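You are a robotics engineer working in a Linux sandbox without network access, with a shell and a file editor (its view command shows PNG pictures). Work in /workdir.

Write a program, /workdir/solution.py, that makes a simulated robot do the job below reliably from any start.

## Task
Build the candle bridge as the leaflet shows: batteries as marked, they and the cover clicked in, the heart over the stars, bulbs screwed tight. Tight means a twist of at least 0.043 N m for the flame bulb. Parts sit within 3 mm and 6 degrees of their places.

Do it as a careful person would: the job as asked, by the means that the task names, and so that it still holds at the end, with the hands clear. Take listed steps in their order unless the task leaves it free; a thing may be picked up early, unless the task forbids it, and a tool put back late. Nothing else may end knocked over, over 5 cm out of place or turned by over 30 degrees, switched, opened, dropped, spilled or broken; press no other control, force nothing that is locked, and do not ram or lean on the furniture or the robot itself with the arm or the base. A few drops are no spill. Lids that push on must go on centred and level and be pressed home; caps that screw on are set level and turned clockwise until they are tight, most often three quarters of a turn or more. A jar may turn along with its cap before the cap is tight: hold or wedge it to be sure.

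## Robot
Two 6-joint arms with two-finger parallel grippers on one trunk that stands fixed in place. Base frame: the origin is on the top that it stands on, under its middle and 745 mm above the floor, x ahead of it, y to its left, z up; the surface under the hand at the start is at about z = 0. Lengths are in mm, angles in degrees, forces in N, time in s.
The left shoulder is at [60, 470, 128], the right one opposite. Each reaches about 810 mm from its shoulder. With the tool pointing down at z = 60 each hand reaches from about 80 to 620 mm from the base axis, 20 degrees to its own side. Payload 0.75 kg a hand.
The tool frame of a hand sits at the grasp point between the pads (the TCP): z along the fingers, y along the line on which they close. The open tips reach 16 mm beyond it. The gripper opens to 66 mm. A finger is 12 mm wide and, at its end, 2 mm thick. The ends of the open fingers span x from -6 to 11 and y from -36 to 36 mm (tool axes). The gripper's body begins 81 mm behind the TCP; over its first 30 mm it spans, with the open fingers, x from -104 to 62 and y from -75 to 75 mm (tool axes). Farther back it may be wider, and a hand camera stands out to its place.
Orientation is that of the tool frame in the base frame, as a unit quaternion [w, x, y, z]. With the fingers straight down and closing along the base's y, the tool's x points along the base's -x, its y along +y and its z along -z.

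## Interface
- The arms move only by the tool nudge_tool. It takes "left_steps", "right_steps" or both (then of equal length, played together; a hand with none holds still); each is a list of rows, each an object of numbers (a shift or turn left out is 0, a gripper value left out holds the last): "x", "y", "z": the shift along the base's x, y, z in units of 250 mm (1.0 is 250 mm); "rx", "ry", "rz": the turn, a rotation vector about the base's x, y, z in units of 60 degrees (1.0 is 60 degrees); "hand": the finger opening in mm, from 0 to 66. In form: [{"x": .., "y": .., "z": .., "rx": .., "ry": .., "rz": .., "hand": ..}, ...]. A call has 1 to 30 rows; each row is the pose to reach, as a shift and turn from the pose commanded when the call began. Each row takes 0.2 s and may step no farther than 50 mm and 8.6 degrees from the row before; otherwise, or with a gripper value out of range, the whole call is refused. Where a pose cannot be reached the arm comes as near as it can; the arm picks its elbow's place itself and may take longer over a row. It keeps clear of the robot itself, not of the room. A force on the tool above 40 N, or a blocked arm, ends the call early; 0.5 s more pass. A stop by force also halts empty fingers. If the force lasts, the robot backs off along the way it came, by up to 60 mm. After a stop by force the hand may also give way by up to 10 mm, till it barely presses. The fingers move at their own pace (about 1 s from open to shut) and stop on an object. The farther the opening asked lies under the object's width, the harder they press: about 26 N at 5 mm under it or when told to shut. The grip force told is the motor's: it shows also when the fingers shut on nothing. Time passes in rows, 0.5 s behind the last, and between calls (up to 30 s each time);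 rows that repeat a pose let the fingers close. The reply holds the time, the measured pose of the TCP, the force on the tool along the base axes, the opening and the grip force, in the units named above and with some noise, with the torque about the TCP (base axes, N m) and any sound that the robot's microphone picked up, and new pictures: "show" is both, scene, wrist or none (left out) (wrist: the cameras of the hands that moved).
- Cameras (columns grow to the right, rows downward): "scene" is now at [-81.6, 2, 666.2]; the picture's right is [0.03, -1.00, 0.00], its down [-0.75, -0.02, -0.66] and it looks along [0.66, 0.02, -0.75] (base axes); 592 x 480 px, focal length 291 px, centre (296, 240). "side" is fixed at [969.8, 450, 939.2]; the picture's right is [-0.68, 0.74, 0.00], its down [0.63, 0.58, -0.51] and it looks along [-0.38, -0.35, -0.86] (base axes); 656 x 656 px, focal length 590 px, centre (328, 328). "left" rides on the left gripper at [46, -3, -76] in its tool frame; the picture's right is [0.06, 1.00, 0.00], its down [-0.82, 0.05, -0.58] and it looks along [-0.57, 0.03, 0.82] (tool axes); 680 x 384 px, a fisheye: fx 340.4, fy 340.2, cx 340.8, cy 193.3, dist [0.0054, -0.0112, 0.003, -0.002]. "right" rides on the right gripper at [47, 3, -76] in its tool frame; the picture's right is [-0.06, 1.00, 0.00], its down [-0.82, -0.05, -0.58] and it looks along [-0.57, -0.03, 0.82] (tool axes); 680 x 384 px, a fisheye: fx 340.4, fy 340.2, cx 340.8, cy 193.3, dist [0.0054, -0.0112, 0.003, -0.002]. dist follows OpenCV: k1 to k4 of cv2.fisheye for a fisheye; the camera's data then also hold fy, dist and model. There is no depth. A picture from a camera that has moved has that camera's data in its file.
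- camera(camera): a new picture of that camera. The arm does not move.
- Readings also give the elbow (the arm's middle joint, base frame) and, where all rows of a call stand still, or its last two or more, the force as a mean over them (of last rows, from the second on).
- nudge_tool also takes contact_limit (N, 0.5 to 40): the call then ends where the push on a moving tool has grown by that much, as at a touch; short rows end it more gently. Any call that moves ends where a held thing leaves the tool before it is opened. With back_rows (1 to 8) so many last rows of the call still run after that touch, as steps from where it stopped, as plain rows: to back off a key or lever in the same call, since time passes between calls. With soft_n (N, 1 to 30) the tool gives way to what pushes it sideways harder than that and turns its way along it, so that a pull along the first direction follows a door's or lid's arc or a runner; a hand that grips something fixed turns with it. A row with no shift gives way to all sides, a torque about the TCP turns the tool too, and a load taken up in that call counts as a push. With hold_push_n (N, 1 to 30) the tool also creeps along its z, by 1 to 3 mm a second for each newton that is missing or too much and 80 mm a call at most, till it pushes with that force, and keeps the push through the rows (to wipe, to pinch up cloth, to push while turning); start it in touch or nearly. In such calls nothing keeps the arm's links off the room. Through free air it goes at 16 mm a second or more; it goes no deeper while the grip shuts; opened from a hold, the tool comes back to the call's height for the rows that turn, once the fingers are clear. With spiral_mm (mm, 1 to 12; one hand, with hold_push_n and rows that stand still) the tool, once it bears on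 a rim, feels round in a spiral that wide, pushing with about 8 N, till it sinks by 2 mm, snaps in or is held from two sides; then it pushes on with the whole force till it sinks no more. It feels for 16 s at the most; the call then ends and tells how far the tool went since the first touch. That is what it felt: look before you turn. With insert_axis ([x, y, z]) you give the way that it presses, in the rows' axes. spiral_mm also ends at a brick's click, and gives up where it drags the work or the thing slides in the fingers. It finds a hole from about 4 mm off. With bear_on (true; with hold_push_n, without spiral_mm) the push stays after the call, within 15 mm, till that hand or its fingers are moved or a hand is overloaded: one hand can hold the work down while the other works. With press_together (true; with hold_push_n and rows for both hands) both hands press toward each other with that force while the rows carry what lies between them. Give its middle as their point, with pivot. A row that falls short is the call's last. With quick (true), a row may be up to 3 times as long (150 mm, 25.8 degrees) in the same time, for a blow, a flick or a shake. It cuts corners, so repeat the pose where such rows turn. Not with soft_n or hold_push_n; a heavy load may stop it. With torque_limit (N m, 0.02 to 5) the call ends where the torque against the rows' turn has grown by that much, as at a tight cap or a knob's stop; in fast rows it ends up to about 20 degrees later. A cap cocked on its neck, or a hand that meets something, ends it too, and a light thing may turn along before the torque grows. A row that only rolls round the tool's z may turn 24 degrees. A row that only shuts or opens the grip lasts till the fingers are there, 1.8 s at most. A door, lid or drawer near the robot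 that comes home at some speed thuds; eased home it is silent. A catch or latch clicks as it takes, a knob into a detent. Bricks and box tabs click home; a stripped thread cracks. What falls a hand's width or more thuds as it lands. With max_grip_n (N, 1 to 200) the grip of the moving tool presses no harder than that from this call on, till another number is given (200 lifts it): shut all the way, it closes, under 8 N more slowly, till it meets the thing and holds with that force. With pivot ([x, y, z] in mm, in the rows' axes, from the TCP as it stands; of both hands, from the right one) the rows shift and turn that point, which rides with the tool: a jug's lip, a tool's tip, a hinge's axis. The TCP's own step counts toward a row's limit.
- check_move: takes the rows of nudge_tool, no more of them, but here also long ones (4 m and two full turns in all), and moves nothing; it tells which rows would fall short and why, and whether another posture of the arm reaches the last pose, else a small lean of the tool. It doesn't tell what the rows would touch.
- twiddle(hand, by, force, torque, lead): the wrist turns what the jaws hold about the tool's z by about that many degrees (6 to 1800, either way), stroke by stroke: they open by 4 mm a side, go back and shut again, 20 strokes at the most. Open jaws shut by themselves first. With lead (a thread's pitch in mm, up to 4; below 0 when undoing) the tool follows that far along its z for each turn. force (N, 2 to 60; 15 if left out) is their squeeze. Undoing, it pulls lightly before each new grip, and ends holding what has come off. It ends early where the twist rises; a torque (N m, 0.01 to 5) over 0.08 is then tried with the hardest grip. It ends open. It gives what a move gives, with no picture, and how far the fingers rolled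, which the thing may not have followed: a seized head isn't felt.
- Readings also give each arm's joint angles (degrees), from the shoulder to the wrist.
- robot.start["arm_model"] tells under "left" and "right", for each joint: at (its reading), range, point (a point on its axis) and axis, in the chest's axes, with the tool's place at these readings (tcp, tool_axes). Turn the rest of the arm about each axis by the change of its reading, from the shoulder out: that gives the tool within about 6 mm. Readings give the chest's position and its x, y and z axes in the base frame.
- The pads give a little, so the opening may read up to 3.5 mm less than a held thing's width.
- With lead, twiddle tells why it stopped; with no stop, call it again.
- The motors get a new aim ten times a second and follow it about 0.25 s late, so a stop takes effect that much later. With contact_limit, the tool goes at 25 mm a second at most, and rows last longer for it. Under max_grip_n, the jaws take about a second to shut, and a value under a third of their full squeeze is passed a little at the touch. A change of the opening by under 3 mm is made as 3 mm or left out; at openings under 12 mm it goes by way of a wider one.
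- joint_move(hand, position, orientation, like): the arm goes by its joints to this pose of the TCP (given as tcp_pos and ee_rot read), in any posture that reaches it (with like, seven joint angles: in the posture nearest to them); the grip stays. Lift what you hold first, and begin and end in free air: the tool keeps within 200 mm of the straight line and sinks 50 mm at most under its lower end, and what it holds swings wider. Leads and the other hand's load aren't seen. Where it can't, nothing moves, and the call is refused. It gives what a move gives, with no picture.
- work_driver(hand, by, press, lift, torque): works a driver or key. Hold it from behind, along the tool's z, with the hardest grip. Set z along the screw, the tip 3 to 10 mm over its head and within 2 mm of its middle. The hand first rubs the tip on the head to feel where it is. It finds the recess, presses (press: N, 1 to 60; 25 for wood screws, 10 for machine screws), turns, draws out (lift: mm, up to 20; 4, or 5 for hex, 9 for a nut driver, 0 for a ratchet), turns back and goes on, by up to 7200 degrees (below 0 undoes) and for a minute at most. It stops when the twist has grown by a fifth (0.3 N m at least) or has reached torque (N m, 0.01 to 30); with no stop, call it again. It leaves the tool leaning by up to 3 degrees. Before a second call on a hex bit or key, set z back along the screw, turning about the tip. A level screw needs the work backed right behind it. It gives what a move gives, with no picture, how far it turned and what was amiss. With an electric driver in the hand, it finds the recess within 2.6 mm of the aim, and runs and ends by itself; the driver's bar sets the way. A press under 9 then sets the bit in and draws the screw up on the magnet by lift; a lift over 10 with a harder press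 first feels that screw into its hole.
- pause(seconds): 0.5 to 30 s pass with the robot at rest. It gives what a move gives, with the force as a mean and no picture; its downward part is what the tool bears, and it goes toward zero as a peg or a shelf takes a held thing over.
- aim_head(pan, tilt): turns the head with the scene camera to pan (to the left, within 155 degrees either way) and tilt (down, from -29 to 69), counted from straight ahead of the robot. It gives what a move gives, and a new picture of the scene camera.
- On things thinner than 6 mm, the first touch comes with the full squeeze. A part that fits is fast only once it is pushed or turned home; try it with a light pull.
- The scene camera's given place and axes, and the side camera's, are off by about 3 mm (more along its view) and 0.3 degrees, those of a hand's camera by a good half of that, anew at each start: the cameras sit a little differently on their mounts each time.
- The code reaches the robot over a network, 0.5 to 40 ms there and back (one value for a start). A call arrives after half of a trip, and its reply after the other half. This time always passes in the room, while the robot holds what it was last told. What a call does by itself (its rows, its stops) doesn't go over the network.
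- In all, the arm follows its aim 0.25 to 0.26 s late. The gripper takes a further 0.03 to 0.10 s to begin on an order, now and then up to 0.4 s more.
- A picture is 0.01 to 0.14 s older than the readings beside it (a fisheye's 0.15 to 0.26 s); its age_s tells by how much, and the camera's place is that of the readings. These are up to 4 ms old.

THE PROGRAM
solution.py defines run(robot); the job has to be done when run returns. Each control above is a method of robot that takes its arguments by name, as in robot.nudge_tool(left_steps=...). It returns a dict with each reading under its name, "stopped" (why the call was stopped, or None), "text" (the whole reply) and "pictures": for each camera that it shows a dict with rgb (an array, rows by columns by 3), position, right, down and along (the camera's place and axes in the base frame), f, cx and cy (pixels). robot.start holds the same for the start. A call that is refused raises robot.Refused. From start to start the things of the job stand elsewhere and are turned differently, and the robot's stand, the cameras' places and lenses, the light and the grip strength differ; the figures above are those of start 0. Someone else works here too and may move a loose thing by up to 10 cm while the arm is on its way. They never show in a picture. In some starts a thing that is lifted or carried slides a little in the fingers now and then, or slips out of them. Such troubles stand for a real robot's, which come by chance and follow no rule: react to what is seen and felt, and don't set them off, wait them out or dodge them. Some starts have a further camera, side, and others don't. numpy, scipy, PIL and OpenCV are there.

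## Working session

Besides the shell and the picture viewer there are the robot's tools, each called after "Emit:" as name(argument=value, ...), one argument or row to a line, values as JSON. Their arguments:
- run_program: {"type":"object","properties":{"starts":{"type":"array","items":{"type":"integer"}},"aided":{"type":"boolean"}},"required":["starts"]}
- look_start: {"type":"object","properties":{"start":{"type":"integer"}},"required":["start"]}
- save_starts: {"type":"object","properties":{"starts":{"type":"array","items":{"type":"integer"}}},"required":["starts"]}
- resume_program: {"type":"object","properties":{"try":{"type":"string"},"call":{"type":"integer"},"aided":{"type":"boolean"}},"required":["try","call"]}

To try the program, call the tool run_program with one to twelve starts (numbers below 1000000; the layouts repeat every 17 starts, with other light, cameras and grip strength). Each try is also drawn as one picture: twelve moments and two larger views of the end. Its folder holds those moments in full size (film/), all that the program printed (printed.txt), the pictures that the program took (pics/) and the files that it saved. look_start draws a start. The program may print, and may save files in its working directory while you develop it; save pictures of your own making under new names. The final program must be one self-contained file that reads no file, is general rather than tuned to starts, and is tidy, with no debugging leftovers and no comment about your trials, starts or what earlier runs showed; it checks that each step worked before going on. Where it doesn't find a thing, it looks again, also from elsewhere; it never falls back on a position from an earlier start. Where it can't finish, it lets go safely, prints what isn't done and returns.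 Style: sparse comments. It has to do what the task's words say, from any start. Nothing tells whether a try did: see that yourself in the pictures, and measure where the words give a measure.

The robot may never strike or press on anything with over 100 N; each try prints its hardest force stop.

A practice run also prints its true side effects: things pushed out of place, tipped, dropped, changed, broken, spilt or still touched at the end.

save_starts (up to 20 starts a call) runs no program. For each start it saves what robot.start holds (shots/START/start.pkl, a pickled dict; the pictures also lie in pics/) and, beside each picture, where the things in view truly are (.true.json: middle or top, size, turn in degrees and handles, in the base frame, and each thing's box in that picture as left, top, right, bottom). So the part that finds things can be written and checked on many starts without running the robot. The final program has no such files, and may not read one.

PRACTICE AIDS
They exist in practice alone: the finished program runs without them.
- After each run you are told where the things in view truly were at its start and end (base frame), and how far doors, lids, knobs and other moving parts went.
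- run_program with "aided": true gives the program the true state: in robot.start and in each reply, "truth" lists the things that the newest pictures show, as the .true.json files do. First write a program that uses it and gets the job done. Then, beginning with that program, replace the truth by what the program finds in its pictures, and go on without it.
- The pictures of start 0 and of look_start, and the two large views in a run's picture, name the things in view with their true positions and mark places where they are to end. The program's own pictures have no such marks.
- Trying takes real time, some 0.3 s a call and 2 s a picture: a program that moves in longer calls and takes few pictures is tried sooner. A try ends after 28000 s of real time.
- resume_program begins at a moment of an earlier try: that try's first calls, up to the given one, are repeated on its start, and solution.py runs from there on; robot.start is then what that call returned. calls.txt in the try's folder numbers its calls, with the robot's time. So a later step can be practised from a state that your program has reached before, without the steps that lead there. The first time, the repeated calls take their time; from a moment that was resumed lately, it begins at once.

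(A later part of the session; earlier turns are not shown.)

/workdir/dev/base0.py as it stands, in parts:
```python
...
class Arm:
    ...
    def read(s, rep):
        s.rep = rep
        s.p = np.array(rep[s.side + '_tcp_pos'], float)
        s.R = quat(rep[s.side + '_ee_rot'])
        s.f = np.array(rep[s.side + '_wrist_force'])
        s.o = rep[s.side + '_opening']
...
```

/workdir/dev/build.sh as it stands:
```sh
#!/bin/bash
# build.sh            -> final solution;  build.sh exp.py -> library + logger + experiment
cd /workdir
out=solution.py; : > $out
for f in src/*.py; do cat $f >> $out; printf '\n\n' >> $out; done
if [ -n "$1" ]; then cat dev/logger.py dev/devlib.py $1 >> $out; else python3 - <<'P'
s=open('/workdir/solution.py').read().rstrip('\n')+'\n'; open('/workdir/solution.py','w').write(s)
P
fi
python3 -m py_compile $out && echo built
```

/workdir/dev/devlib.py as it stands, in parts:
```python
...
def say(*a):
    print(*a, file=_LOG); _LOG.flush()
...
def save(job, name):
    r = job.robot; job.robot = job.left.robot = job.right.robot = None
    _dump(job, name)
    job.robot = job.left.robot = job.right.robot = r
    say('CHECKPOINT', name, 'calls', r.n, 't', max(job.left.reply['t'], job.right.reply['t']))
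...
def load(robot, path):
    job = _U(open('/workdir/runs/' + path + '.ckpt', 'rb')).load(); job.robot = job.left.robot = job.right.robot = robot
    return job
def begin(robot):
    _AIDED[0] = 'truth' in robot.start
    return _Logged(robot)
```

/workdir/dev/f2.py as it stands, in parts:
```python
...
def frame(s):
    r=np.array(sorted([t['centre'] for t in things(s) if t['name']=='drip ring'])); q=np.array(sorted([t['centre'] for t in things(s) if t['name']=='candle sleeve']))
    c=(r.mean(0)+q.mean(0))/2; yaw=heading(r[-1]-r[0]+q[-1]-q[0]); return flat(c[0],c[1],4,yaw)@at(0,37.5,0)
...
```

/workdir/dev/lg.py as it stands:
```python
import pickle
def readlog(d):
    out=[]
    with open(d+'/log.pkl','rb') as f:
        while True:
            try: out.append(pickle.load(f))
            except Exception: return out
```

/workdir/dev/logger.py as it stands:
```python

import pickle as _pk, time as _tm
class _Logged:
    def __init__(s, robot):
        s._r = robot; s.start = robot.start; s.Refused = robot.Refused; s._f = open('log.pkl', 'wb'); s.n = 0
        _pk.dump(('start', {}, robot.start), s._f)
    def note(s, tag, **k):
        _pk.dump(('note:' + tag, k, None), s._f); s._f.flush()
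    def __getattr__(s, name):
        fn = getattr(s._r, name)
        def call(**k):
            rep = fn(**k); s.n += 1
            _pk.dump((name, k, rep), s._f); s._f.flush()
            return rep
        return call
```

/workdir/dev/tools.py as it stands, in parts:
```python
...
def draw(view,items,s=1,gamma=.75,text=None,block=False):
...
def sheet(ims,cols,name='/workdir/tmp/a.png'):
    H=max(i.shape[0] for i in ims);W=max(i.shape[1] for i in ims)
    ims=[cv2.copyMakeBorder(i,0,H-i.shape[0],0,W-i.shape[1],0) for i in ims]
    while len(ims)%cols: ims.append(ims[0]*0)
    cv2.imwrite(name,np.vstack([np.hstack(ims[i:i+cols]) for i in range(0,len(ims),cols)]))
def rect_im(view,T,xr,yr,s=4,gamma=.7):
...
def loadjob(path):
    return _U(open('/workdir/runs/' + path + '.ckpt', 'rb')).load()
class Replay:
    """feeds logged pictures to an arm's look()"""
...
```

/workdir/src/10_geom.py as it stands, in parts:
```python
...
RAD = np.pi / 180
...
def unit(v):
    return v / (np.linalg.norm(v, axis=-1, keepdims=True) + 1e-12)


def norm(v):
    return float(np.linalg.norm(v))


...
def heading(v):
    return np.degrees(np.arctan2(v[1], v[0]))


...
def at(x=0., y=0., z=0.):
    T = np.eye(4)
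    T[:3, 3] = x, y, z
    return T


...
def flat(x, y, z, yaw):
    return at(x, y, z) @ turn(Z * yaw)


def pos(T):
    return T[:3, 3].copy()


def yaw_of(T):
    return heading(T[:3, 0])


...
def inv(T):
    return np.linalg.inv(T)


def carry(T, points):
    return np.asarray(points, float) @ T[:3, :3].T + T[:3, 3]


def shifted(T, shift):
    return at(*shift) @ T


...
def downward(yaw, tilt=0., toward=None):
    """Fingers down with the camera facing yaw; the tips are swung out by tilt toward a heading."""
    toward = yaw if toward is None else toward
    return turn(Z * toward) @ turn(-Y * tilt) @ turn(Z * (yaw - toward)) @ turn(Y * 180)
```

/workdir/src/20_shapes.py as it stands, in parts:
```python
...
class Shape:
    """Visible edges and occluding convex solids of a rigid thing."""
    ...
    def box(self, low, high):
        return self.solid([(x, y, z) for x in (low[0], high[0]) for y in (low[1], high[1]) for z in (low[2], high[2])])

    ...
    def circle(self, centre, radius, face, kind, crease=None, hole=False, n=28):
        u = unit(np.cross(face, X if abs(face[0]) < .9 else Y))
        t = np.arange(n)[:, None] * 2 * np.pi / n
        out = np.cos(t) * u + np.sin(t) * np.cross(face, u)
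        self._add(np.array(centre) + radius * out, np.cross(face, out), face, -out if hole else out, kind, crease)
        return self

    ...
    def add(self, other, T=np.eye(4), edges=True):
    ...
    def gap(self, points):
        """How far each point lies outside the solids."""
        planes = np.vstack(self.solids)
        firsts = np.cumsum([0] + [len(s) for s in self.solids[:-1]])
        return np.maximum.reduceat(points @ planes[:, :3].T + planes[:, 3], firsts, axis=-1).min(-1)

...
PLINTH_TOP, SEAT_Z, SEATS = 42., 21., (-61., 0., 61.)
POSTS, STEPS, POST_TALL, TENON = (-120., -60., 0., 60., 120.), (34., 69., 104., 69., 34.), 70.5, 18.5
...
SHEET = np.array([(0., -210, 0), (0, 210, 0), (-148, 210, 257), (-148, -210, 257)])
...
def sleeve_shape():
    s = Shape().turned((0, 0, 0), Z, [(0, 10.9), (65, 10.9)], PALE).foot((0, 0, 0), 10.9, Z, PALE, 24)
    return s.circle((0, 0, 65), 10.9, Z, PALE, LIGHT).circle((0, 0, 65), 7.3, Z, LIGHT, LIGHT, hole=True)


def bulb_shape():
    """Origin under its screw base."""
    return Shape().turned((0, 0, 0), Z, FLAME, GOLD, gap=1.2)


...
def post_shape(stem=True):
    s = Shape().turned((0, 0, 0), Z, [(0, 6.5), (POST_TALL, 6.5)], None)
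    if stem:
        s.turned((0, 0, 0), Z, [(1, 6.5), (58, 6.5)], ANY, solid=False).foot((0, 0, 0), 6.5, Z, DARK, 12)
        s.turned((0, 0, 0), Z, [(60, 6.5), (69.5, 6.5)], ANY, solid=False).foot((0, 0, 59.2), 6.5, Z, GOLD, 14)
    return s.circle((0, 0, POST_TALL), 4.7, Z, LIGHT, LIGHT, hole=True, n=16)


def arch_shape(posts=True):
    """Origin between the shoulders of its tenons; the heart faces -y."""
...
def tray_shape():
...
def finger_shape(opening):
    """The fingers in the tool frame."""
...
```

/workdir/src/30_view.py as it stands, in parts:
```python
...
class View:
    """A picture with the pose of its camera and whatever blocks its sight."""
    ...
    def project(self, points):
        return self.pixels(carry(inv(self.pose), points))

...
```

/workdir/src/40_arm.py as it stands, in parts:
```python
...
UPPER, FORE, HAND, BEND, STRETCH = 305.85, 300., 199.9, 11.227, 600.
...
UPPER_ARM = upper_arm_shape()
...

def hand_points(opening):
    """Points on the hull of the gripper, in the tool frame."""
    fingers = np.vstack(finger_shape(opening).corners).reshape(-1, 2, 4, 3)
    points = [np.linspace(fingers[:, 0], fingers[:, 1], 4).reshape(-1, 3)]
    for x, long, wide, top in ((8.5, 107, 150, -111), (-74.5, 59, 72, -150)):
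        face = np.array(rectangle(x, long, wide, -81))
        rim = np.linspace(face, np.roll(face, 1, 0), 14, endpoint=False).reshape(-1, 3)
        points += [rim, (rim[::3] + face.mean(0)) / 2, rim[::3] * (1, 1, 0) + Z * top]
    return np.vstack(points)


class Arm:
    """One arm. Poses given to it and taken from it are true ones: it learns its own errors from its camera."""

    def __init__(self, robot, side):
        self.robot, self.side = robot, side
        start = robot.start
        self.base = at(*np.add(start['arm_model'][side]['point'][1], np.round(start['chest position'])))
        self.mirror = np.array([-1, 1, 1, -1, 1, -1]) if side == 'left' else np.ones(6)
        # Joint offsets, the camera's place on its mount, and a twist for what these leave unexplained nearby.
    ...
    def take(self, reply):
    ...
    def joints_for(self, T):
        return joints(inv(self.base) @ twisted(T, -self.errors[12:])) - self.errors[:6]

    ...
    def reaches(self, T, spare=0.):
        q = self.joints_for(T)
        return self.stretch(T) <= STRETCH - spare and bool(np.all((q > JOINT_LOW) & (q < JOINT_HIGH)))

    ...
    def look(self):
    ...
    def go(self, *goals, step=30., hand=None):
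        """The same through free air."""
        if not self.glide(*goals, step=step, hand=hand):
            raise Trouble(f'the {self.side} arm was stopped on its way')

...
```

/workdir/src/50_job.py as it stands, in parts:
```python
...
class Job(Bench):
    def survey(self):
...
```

```bash
cd /workdir/dev && cat > p1.py <<'P'
from tools import *
Ls=pickle.load(open('../tmp/layouts.pkl','rb'))
PL=UPPER_ARM.solids[0]
def ease(side,w,rim,lim=590,marg=8):
    S=np.array([60,470*side,128.]); v=w-S; d=np.linalg.norm(v,axis=-1); dd=np.clip(d,100,605.8)
    h=np.arctan2(v[...,1],v[...,0]); r=np.hypot(v[...,0],v[...,1])
    a=np.arctan2(r,v[...,2])-np.arccos((dd*dd+UPPER**2-FORE**2)/(2*dd*UPPER)); q1=a-BEND*RAD
    p=rim-S
    x=p[:,0]*np.cos(h)[...,None]+p[:,1]*np.sin(h)[...,None]; y=-p[:,0]*np.sin(h)[...,None]+p[:,1]*np.cos(h)[...,None]; z=p[:,2]+0*x
    c,s=np.cos(q1)[...,None],np.sin(q1)[...,None]
    P=np.stack([c*x-s*z,y,s*x+c*z],-1)
    g=(P@PL[:,:3].T+PL[:,3]).max(-1).min(-1)
    e=np.stack([UPPER*np.sin(a),0*a,UPPER*np.cos(a)],-1); f=np.stack([r,0*r,v[...,2]],-1)-e
    Q=np.stack([x,y,z],-1)-e[...,None,:]; t=np.clip((Q*f[...,None,:]).sum(-1)/(f*f).sum(-1)[...,None],0,1)
    g2=np.linalg.norm(Q-t[...,None]*f[...,None,:],axis=-1).min(-1)-38
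    return np.minimum(lim-d,np.minimum(g,g2)-marg)
TILT=np.arange(0,52,2.)
def mintilt(side,p,L,heads,lifts,rim,spread=(0,)):
    H=(np.array(heads)[None,:,None,None]+np.array(spread)[None,None,:,None])*RAD; t=TILT[:,None,None,None]*RAD; lf=np.array(lifts)[None,None,None,:]
    w=np.stack(np.broadcast_arrays(p[0]-L*np.sin(t)*np.cos(H),p[1]-L*np.sin(t)*np.sin(H),p[2]+lf+L*np.cos(t)+0*H),-1)
    ok=(ease(side,w,rim)>=0).all((2,3)).any(1)
    return TILT[ok.argmax()] if ok.any() else 99
def rimof(F): return carry(F,np.vstack([np.linspace(SHEET[1],SHEET[2],14),np.linspace(SHEET[2],SHEET[3],36),np.linspace(SHEET[3],SHEET[0],14)]))
def ph1(T,rim):
    y=yaw_of(T)
    return [mintilt(-1,carry(T,(x,0,21)),211,[y],[0,35],rim) for x in SEATS]+[mintilt(-1,carry(T,(0,0,47.5)),217,[y],[0,25],rim),mintilt(-1,carry(T,(0,0,129.5)),217,[y],[0,28],rim)]
def ph2(T,rim):
    put,scr=[],[]
    for x,z in zip(POSTS,STEPS):
        p=carry(T,(x,0,113+z)); hl=heading(p-(60,470,0)); hr=heading(p-(60,-470,0))
        put.append(mintilt(1,p,217,hl+np.arange(-20,31,10),[-20,15,50],rim))
        a=mintilt(1,p+Z*14,210,hl+np.arange(-20,31,10),[0],rim,(-35,0,35)); b=mintilt(-1,p+Z*14,210,hr+np.arange(-30,21,10),[0],rim,(-35,0,35))
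        scr.append('L%d'%a if a<=b else 'R%d'%b)
    return put,scr
def berth(d,side,gap=13,yaw=90):
    room=Shape().add(tray_shape(),d['L']).add(tray_shape(),d['R'])
    rim=np.array([(x,y,z) for x in np.linspace(-168,168,29) for y in np.linspace(-38,38,7) for z in (1,12)])
    T=d['F']@flat(38+gap,0,0,yaw); T=T@at(x=(d['L'][1,3]+d['R'][1,3])/2-T[1,3])
    for _ in range(100):
        if room.gap(carry(T@at(x=side*2),rim)).min()<11: break
        T=T@at(x=side*2)
    return T
if __name__=='__main__':
  for k,d in Ls.items():
    rim=rimof(d['F']); print(k,'F',pos(d['F'])[:2].round())
    for side in (-1,1):
        T=berth(d,side); print('   ',pos(T)[:2].round(),np.array(ph1(T,rim),int),*[np.array(a,int) if i==0 else ' '.join(a) for i,a in enumerate(ph2(T,rim))])
P
python3 p1.py
```

```text
0 F [270. -53.]
    [324.  46.] [ 0 12 34 12 14] [22 14  8  0  0] R0 R2 L0 L0 L0
    [324.  76.] [ 4 22 99 20 20] [16  8  2  0  0] R0 L2 L0 L0 L0
1 F [281.  46.]
    [332.  43.] [ 0  4 20  4 14] [24 16 10  0  0] R0 R4 L2 L0 L0
    [332.  93.] [ 0 16 32 18 26] [14  6  0  0  0] R0 L0 L0 L0 L0
2 F [272. -11.]
    [324.  53.] [ 0 10 28  8 14] [22 14  6  0  0] R0 R4 L0 L0 L0
    [324.  89.] [ 2 20 42 18 24] [14  6  0  0  0] R0 L0 L0 L0 L0
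3 F [264.   1.]
    [316.  47.] [ 0  2 18  4 12] [22 14  6  0  0] R0 R2 L0 L0 L0
    [317.  89.] [ 0 14 32 14 22] [12  4  0  0  0] R0 L0 L0 L0 L0
4 F [271.  -2.]
    [324.  32.] [ 0  0 16  0 10] [26 18 12  0  0] R0 R0 L4 L0 L0
    [326.  77.] [ 0 12 28 12 20] [16  8  2  0  0] R0 L2 L0 L0 L0
5 F [262.  10.]
    [314.  38.] [ 0  0 16  2 10] [22 16  8  0  0] R0 R0 L2 L0 L0
    [317.  88.] [ 0 12 28 14 22] [12  4  0  0  0] R0 L0 L0 L0 L0
6 F [266.  96.]
    [320.  65.] [ 0  8 24 10 18] [20 12  4  0  0] R0 L8 L0 L0 L0
    [317.  97.] [ 0 16 32 18 26] [12  4  0  0  0] R0 L0 L0 L0 L0
7 F [267.  81.]
    [316.  49.] [ 0  2 18  4 14] [22 14  6  0  0] R0 R2 L0 L0 L0
    [317.  73.] [ 0 10 26 10 18] [18  8  2  0  0] R0 L4 L0 L0 L0
8 F [253. -43.]
    [305.  62.] [ 0 14 34 12 14] [18 10  2  0  0] R0 L4 L0 L0 L0
    [305. 102.] [ 8 28 50 24 24] [8 0 0 0 0] R0 L0 L0 L0 L0
9 F [253. 140.]
    [304.  66.] [ 0  6 22  8 16] [34 18  6  0  0] R0 R6 L4 L0 L0
    [304.  98.] [ 0 14 30 16 24] [24 10  0  0  0] R0 L10 L0 L0 L0
10 F [258.  22.]
    [310.  44.] [ 0  0 16  2 12] [22 14  6  0  0] R0 R0 L0 L0 L0
    [311.  82.] [ 0 10 26 12 20] [14  6  0  0  0] R0 L0 L0 L0 L0
11 F [262. 153.]
    [315.  51.] [ 0  2 20  4 14] [48 24 12  0  0] R0 R4 L14 L0 L0
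    [314.  93.] [ 0 14 30 16 24] [30 14  4  0  0] R0 R14 L0 L0 L0
12 F [267. 100.]
    [319.  62.] [ 0  6 22  8 16] [24 12  4  0  0] R0 R6 L0 L0 L0
    [318.  96.] [ 0 16 32 16 24] [16  4  0  0  0] R0 L2 L0 L0 L0
13 F [259.  38.]
    [310.  61.] [ 0  6 22  6 16] [18 10  4  0  0] R0 L4 L0 L0 L0
    [310.  77.] [ 0 10 26 10 20] [14  6  0  0  0] R0 L0 L0 L0 L0
14 F [283.  18.]
    [335.  45.] [ 0  4 20  6 14] [24 16 10  0  0] R0 R4 L2 L0 L0
    [336.  89.] [ 0 16 34 18 26] [14  8  0  0  0] R0 L0 L0 L0 L0
15 F [272.  82.]
    [323.  46.] [ 0  2 18  4 14] [24 14  8  0  0] R0 R4 L0 L0 L0
    [323.  90.] [ 0 14 30 16 24] [14  6  0  0  0] R0 L0 L0 L0 L0
16 F [258. -37.]
    [306.  47.] [ 0 16 36 12 12] [22 12  6  0  0] R0 R0 L0 L0 L0
    [304.  83.] [ 8 28 48 24 22] [14  4  0  0  0] R0 L0 L0 L0 L0
```

```bash
cd /workdir/dev && cat > p2.py <<'P'
from p1 import *
pts=np.array([(x,y,z) for x in np.linspace(-168,168,29) for y in np.linspace(-38,38,5) for z in (1,12)])
for k in [int(a) for a in sys.argv[1:]]:
    d=Ls[k]; rim=rimof(d['F']); room=Shape().add(tray_shape(),d['L']).add(tray_shape(),d['R']); res=[]
    for yaw in (65,75,82,90,98,105):
      for out in (0,15,30,50):
        for y in np.arange(30,112,12):
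            T=d['F']@flat(13+out+168*abs(np.cos(yaw*RAD))+38*np.sin(yaw*RAD),y-d['F'][1,3],0,yaw)
            if room.gap(carry(T,pts)).min()<10: continue
            a=np.array(ph1(T,rim))
            if a.max()>40: continue
            put,scr=ph2(T,rim); s=np.array([int(x[1:]) for x in scr])
            v=np.r_[a/(36,36,36,22,24),np.array(put)/32,s/11]
            res.append(((v**4).sum()**.25,yaw,out,pos(T)[:2].round(),a.astype(int),np.array(put,int),' '.join(scr)))
    res.sort(key=lambda r:r[0]); print(k,'F',pos(d['F'])[:2].round())
    for r in res[:3]: print('    %.2f'%r[0],*r[1:])
P
(python3 p2.py 0 8 16 4 > ../tmp/o1.txt & python3 p2.py 9 11 6 12 > ../tmp/o2.txt; wait); cat ../tmp/o1.txt ../tmp/o2.txt
```

```text
0 F [270. -53.]
    1.15 90 0 [324.  53.] [ 0 14 38 14 14] [20 14  6  0  0] R0 R4 L0 L0 L0
    1.22 90 15 [339.  52.] [ 0 18 38 14 16] [22 16  8  0  0] R0 R8 L2 L0 L0
    1.23 82 0 [347.  52.] [ 0 18 38 14 16] [22 16 10  0  0] R0 R8 L4 L0 L0
8 F [253. -43.]
    1.02 82 0 [328.  65.] [ 0 12 32 10 18] [16 10  4  0  0] R0 L4 L0 L0 L0
    1.03 90 15 [320.  65.] [ 0 12 32 10 18] [18 10  4  0  0] R0 L4 L0 L0 L0
    1.09 90 0 [305.  66.] [ 0 16 36 12 16] [16  8  2  0  0] R0 L2 L0 L0 L0
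16 F [258. -37.]
    1.12 82 0 [328.  57.] [ 0 14 36 12 16] [20 12  6  0  0] R0 R6 L0 L0 L0
    1.12 90 15 [320.  56.] [ 0 14 36 12 16] [20 12  6  0  0] R0 R6 L0 L0 L0
    1.17 90 0 [305.  56.] [ 0 18 38 16 14] [20 12  4  0  0] R0 R4 L0 L0 L0
4 F [271.  -2.]
    0.84 90 0 [325.  51.] [ 0  4 20  6 14] [22 14  8  0  0] R0 R4 L0 L0 L0
    0.85 90 0 [324.  39.] [ 0  2 18  2 12] [24 16 10  0  0] R0 R0 L2 L0 L0
    0.93 90 15 [340.  50.] [ 0  6 22  8 16] [22 16 10  0  0] R0 R6 L2 L0 L0
9 F [253. 140.]
    1.16 90 0 [304.  66.] [ 0  6 22  8 16] [34 18  6  0  0] R0 R6 L4 L0 L0
    1.21 90 0 [304.  78.] [ 0  8 26 10 18] [30 14  4  0  0] R0 R10 L0 L0 L0
    1.30 90 15 [319.  66.] [ 0  8 24 10 18] [36 20  8  0  0] R0 R8 L8 L0 L0
11 F [262. 153.]
    1.38 90 0 [315.  79.] [ 0 10 26 12 20] [34 18  6  0  0] R0 R12 L4 L0 L0
    1.39 90 0 [315.  67.] [ 0  8 24  8 18] [40 20 10  0  0] R0 R8 L8 L0 L0
    1.51 90 0 [314.  91.] [ 0 14 30 16 24] [30 14  4  0  0] R0 R14 L2 L0 L0
6 F [266.  96.]
    1.00 90 0 [320.  70.] [ 0 10 26 10 20] [20 10  2  0  0] R0 L4 L0 L0 L0
    1.07 90 0 [319.  82.] [ 0 12 28 14 22] [16  8  0  0  0] R0 L0 L0 L0 L0
    1.10 82 0 [342.  72.] [ 0 12 28 14 22] [18 12  6  0  0] R0 L6 L0 L0 L0
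12 F [267. 100.]
    1.02 90 0 [319.  67.] [ 0  8 24 10 18] [22 10  4  0  0] R0 R8 L0 L0 L0
    1.05 90 0 [319.  79.] [ 0 12 28 12 20] [20  8  0  0  0] R0 L6 L0 L0 L0
    1.15 82 0 [342.  67.] [ 0 10 26 12 20] [22 12  6  0  0] R0 R10 L0 L0 L0
```

```bash
cd /workdir && ls runs/019_start10/pics | head -30 | tr '\n' ' '; ls runs/018_start10/pics | tr '\n' ' '; python3 - <<'P'
import sys; sys.path.insert(0,'dev')
from tools import *
j=loadjob('017_start10/archup'); ims=[]
for i,(n,k,r) in enumerate(readlog('runs/018_start10')):
    if r and 'right_tcp_pos' in r: j.right.take(r); j.left.take(r)
    if n=='camera' and k['camera']=='left':
        j.left.robot=Replay(); j.left.robot.rep=r; v=j.left.look()
        im=draw(v,[],s=2,gamma=.55)
        for u in v.project(carry(j.right.pose,hand_points(j.right.opening))): cv2.circle(im,tuple(int(x) for x in (u+.5)*2),2,(0,255,0),-1)
        ims.append(im)
print(len(ims)); sheet(ims[-2:],1)
P
```

```text
327_left.json 327_left.png 333_left.json 333_left.png 338_left.json 338_left.png 344_scene.json 344_scene.png 345_left.json 345_left.png 353_scene.json 353_scene.png 354_left.json 354_left.png 357_scene.json 357_scene.png 358_left.json 358_left.png 371_scene.json 371_scene.png 372_left.json 372_left.png 376_scene.json 376_scene.png 377_left.json 377_left.png 390_scene.json 390_scene.png 391_left.json 391_left.png 315_scene.json 315_scene.png 317_scene.json 317_scene.png 320_left.json 320_left.png 322_left.json 322_left.png 324_left.json 324_left.png 3
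```

View /workdir/tmp/a.png

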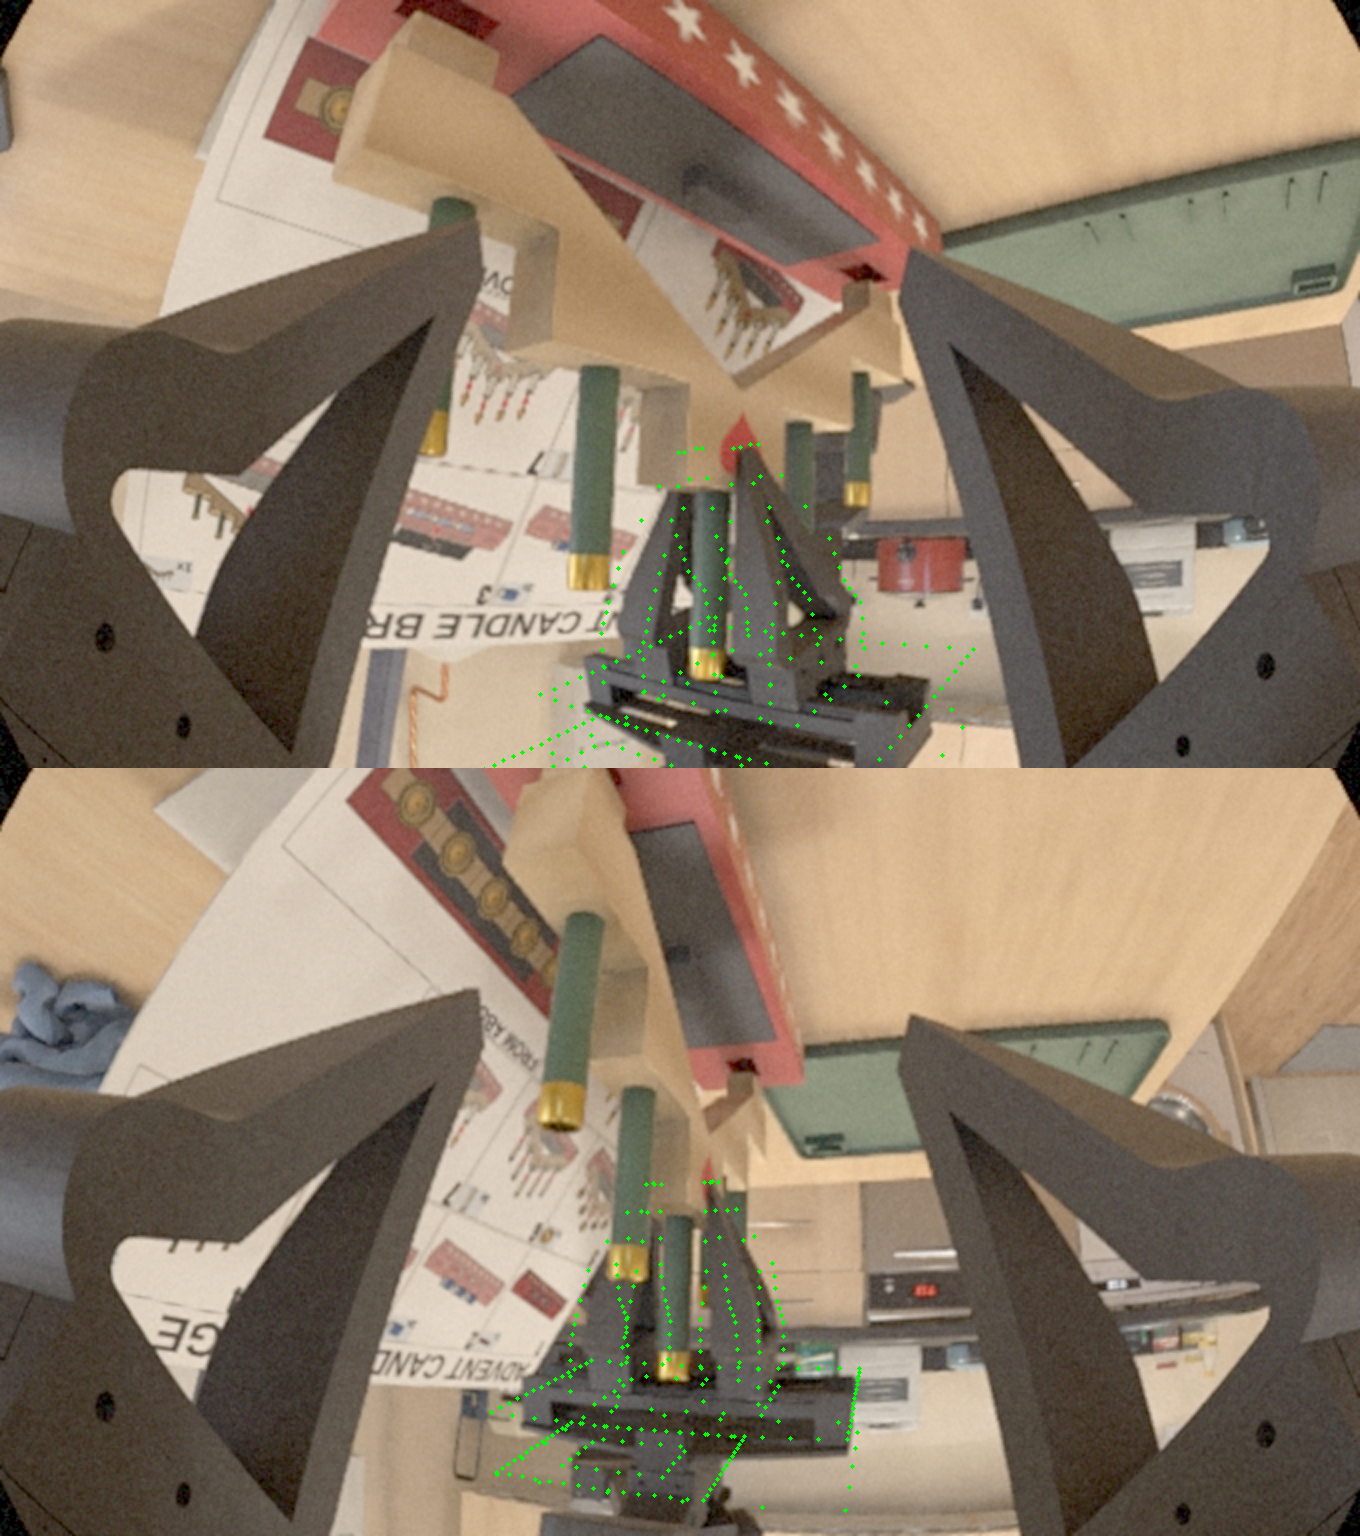

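```bash
cd /workdir && cat > dev/x13.py <<'P'
def run(robot):
    j = Job(begin(robot)); j.survey()
    R, L = j.right, j.left
    R.go(at(430, -120, 215) @ downward(0), step=45.)
    eye = shifted(downward(-90, 62), np.array([430, 90, 330]) - pos(downward(-90, 62) @ L.mount))
    say(L.reaches(eye), L.joints_for(eye)); L.go(eye, step=45.)
    for h in (0, 45, 90, 135, 180):
        R.go(at(430, -120, 215) @ downward(h), step=45.); L.look()
    save(j, 'end')
P
dev/build.sh dev/x13.py
```

```text
built
```

Emit:
run_program(
  starts=[10],
)

```text
start 10: the program ran to its end; ended at 38 s after 21 calls; force stops 0; side effects: none; picture: runs/023_start10/film.png
truly, at the start (base frame, mm): candle plinth middle [423.0, 65.0, 21.0], turned 83.0 degrees; stepped arch middle [474.0, -346.0, 101.0], turned -178.0 degrees; drip ring middle [614.0, 331.0, 10.0], turned 94.0 degrees; candle sleeve middle [609.0, 406.0, 37.0], turned 94.0 degrees; drip ring middle [551.0, 326.0, 10.0], turned 94.0 degrees; candle sleeve middle [545.0, 401.0, 37.0], turned 94.0 degrees; drip ring middle [487.0, 321.0, 10.0], turned 94.0 degrees; candle sleeve middle [481.0, 396.0, 37.0], turned 94.0 degrees; drip ring middle [423.0, 317.0, 10.0], turned 94.0 degrees; candle sleeve middle [417.0, 391.0, 37.0], turned 94.0 degrees; drip ring middle [359.0, 312.0, 10.0], turned 94.0 degrees; candle sleeve middle [354.0, 387.0, 37.0], turned 94.0 degrees; blue battery middle [585.0, -182.0, 17.0], turned 92.0 degrees; blue battery middle [515.0, -184.0, 17.0], turned 92.0 degrees; blue battery middle [445.0, -187.0, 17.0], turned 92.0 degrees; battery cover middle [471.0, -269.0, 15.0], turned -178.0 degrees
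truly, at the end (base frame, mm): candle plinth middle [423.0, 65.0, 21.0], turned 83.0 degrees; stepped arch middle [474.0, -346.0, 101.0], turned -178.0 degrees; drip ring middle [614.0, 331.0, 10.0], turned 94.0 degrees; candle sleeve middle [609.0, 406.0, 37.0], turned 94.0 degrees; drip ring middle [551.0, 326.0, 10.0], turned 94.0 degrees; candle sleeve middle [545.0, 401.0, 37.0], turned 94.0 degrees; drip ring middle [487.0, 321.0, 10.0], turned 94.0 degrees; candle sleeve middle [481.0, 396.0, 37.0], turned 94.0 degrees; drip ring middle [423.0, 317.0, 10.0], turned 94.0 degrees; candle sleeve middle [417.0, 391.0, 37.0], turned 94.0 degrees; drip ring middle [359.0, 312.0, 10.0], turned 94.0 degrees; candle sleeve middle [354.0, 387.0, 37.0], turned 94.0 degrees; blue battery middle [585.0, -182.0, 17.0], turned 92.0 degrees; blue battery middle [515.0, -184.0, 17.0], turned 92.0 degrees; blue battery middle [445.0, -187.0, 17.0], turned 92.0 degrees; battery cover middle [471.0, -269.0, 15.0], turned -178.0 degrees
```

```bash
cd /workdir && cat runs/023_start10/notes.txt | tail -3 | cut -c1-200; python3 - <<'P'
import sys; sys.path.insert(0,'dev')
from tools import *
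j=loadjob('023_start10/end'); ims=[]
for i,(n,k,r) in enumerate(readlog('runs/023_start10')):
    if r and 'right_tcp_pos' in r: j.right.take(r); j.left.take(r)
    if n=='camera' and k['camera']=='left' and i>10:
        j.left.robot=Replay(); j.left.robot.rep=r; v=j.left.look()
        T=j.right.pose; e=inv(T)@v.pose
        # plane through the tool axis facing the camera
        u=unit(np.cross(pos(e),Z)); P=np.eye(4); P[:3,0]=u; P[:3,1]=-Z; P[:3,2]=np.cross(u,-Z)
        im=rect_im(v,T@P,(-125,125),(-30,230),s=2,gamma=.5); cv2.putText(im,'u=%s'%u.round(1),(150,510),0,.6,(0,255,0),2); ims.append(im)
sheet(ims,3)
P
```

```text
   fit 6 find<survey 94/128 sc 0.26 moved [-3.5 -1.8  0.   0.   0.  -1. ] cam [ 0.  0.  0. -0. -0.  0.]
True [-38.1  25.   54.9 -51.2  63.   60.4]
CHECKPOINT end calls 21 t 37.9
```

View /workdir/tmp/a.png

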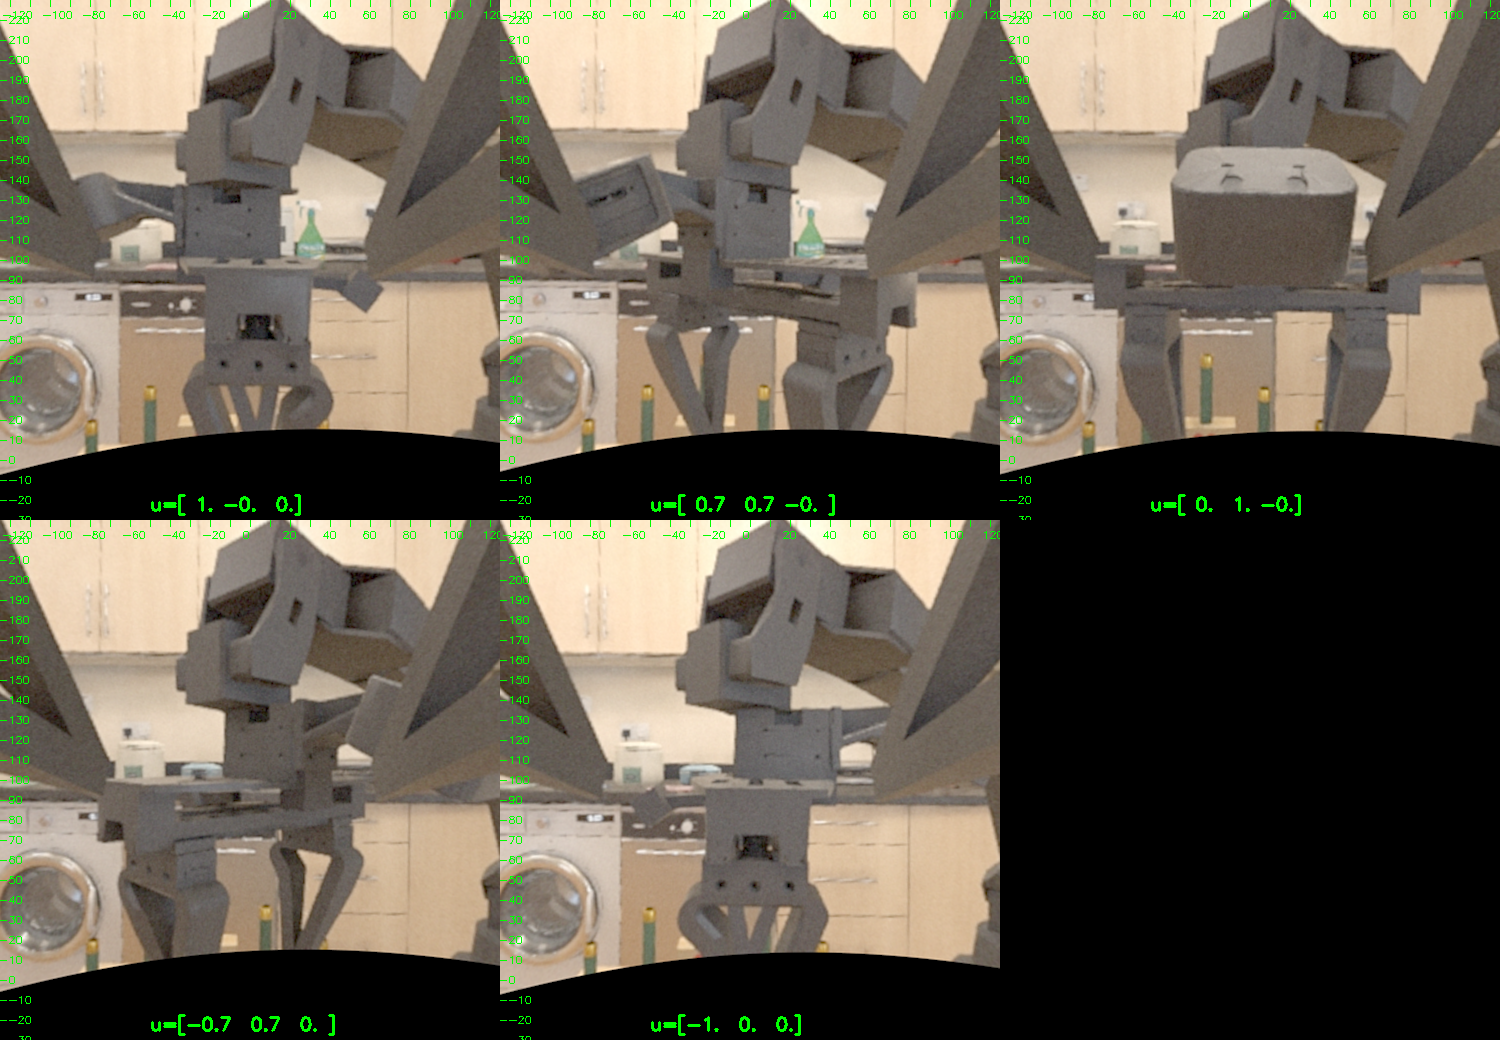

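```bash
cd /workdir && python3 - <<'P'
s=open('src/40_arm.py').read()
a=s.index('def hand_points'); b=s.index('class Arm:')
s=s[:a]+'''def skin(low, high, gap=9.):
    """Points on the faces of a box."""
    grid = np.stack(np.meshgrid(*[np.linspace(a, b, int((b - a) / gap) + 2) for a, b in zip(low, high)]), -1)
    return grid[((grid == low) | (grid == high)).any(-1)]


GRIPPER = np.vstack([skin((-22, -76, -104), (22, 76, -78), 13), skin((22, -13, -97), (63, 13, -75), 13),
                     skin((-106, -30, -148), (-30, 30, -100), 20)])


def hand_points(opening):
    """Points on the hull of the gripper, in the tool frame."""
    slices = np.vstack(finger_shape(opening).corners).reshape(-1, 2, 4, 3)
    rims = np.concatenate([slices, (slices + slices[:, :, [1, 3, 0, 2]]) / 2], 2)
    return np.vstack([GRIPPER, np.linspace(rims[:, 0], rims[:, 1], 3, endpoint=False).reshape(-1, 3)])


'''+s[b:]
open('src/40_arm.py','w').write(s)
P
cd dev && cat > p3.py <<'P'
from tools import *
print(len(hand_points(30)))
TIPS=at(-2.5,0,-17)
def room(i,stage):
    s=Shape().add(arch_shape(False),at(z=42.5))
    for k,(x,z) in enumerate(zip(POSTS,STEPS)):
        if k==i: continue
        s.add(post_shape(),at(x,0,42.5+z))
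        if stage>=2: s.add(sleeve_shape(),at(x,0,45.5+z))
        if stage>=3 and abs(k-2)>=abs(i-2): s.add(bulb_shape(),at(x,0,42.5+z+61))
    return s
for i in (0,1):
  top=at(POSTS[i],0,113+STEPS[i])
  for name,stage,op,hold,hs in (('ring',1,42,lambda h,t:at(z=1.5)@downward(h,t)@TIPS,(6,-12)),('sleeve',1,30,lambda h,t:at(z=45)@downward(h,t)@TIPS,(6,-35)),('bulb',3,28,lambda h,t:at(z=22)@downward(h,t)@at(0,0,-10),(6,-7))):
    r=room(i,stage); print(name,'post',i,' tilts 0,8,..48')
    for h in (-100,-90,-80,-70,-60,-50,-40,-30,-20):
        print('  ',h,[int(min(r.gap(carry(top@at(z=z)@hold(h-90,t),hand_points(op))).min() for z in hs)) for t in range(0,50,8)])
P
python3 p3.py
```

```text
522
ring post 0  tilts 0,8,..48
   -100 [24, 20, 13, 10, 3, 1, 1]
   -90 [24, 24, 22, 12, 2, -1, -1]
   -80 [24, 20, 13, 10, 3, 1, 1]
   -70 [22, 17, 10, 3, -1, -1, -1]
   -60 [21, 13, 8, 2, -1, 0, -2]
   -50 [17, 10, 5, 0, -3, -2, -4]
   -40 [13, 7, 2, -2, -4, -4, -3]
   -30 [8, 2, -1, -1, -1, 0, -1]
   -20 [3, 2, 3, 4, 2, 3, 3]
sleeve post 0  tilts 0,8,..48
   -100 [34, 28, 23, 16, 4, 1, 1]
   -90 [36, 30, 25, 16, 4, -1, -1]
   -80 [34, 28, 23, 16, 4, 1, 1]
   -70 [32, 27, 21, 16, 11, 5, -1]
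   -60 [28, 22, 17, 13, 8, 2, -1]
   -50 [24, 20, 15, 10, 5, 1, -4]
   -40 [19, 15, 11, 7, 4, 0, 0]
   -30 [14, 11, 7, 5, 4, 5, 5]
   -20 [12, 10, 9, 9, 9, 9, 9]
bulb post 0  tilts 0,8,..48
   -100 [30, 25, 20, 12, 4, -2, -2]
   -90 [32, 27, 22, 13, 4, -5, -5]
   -80 [30, 25, 20, 12, 4, -2, -2]
   -70 [27, 22, 17, 13, 8, 4, -2]
   -60 [24, 19, 15, 11, 7, 3, -2]
   -50 [19, 15, 12, 8, 4, 0, -4]
   -40 [14, 10, 7, 4, 1, 0, -4]
   -30 [12, 10, 7, 4, 1, 1, 1]
   -20 [11, 10, 7, 6, 7, 6, 5]
ring post 1  tilts 0,8,..48
   -100 [24, 20, 13, 10, 8, 8, 6]
   -90 [24, 24, 22, 18, 16, 12, 6]
   -80 [24, 20, 13, 10, 8, 8, 6]
   -70 [22, 17, 10, 3, -1, -1, -1]
   -60 [21, 13, 8, 2, -1, 0, 0]
   -50 [17, 10, 5, 0, -3, -2, -3]
   -40 [13, 7, 2, -2, -4, -4, -3]
   -30 [8, 2, -1, -1, -1, 0, -1]
   -20 [3, 2, 3, 4, 2, 3, 3]
sleeve post 1  tilts 0,8,..48
   -100 [34, 28, 23, 18, 12, 6, 2]
   -90 [36, 30, 25, 20, 14, 12, 12]
   -80 [34, 28, 23, 18, 12, 6, 2]
   -70 [32, 27, 21, 16, 11, 5, -1]
   -60 [28, 22, 17, 13, 8, 2, -1]
   -50 [24, 20, 15, 10, 5, 1, -3]
   -40 [19, 15, 11, 7, 4, 0, 0]
   -30 [14, 11, 7, 5, 4, 5, 5]
   -20 [12, 10, 9, 9, 9, 9, 9]
bulb post 1  tilts 0,8,..48
   -100 [30, 25, 20, 15, 11, 4, 0]
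   -90 [32, 27, 23, 18, 13, 8, 3]
   -80 [30, 25, 20, 15, 11, 4, 0]
   -70 [27, 22, 17, 13, 8, 4, -2]
   -60 [24, 19, 15, 11, 7, 3, -2]
   -50 [19, 15, 12, 8, 4, 0, -2]
   -40 [14, 10, 7, 4, 1, 0, -4]
   -30 [12, 10, 7, 4, 1, 1, 1]
   -20 [11, 10, 7, 6, 7, 6, 5]
```

```bash
cd /workdir && ls shots shots/11 shots/11/pics | head -50 | tr '\n' ' '; python3 - <<'P'
import sys; sys.path.insert(0,'dev')
from tools import *
ims=[]
for s in (0,8,9,11):
    st=pickle.load(open(f'shots/{s}/start.pkl','rb'))
    v=View(st['pictures']['scene'])
    ims.append(rect_im(v,np.eye(4),(-150,330),(-320,400),s=1,gamma=.6))
    if s==0:
        v=View(st['pictures']['side']); side=cv2.resize(draw(v,[],gamma=.7)[:330,150:560],None,fx=2.1,fy=2.1,interpolation=cv2.INTER_CUBIC)
a=np.hstack(ims); cv2.imwrite('tmp/a.png',np.vstack([a,cv2.copyMakeBorder(side,0,0,0,a.shape[1]-side.shape[1],0)]))
P
```

```text
shots: 0 1 10 11 12 13 14 15 16 2 3 4 5 6 7 8 9  shots/11: pics start.pkl  shots/11/pics: 000_left.json 000_left.png 000_left.true.json 000_right.json 000_right.png 000_right.true.json 000_scene.json 000_scene.png 000_scene.true.json 000_side.json 000_side.png 000_side.true.json 
```

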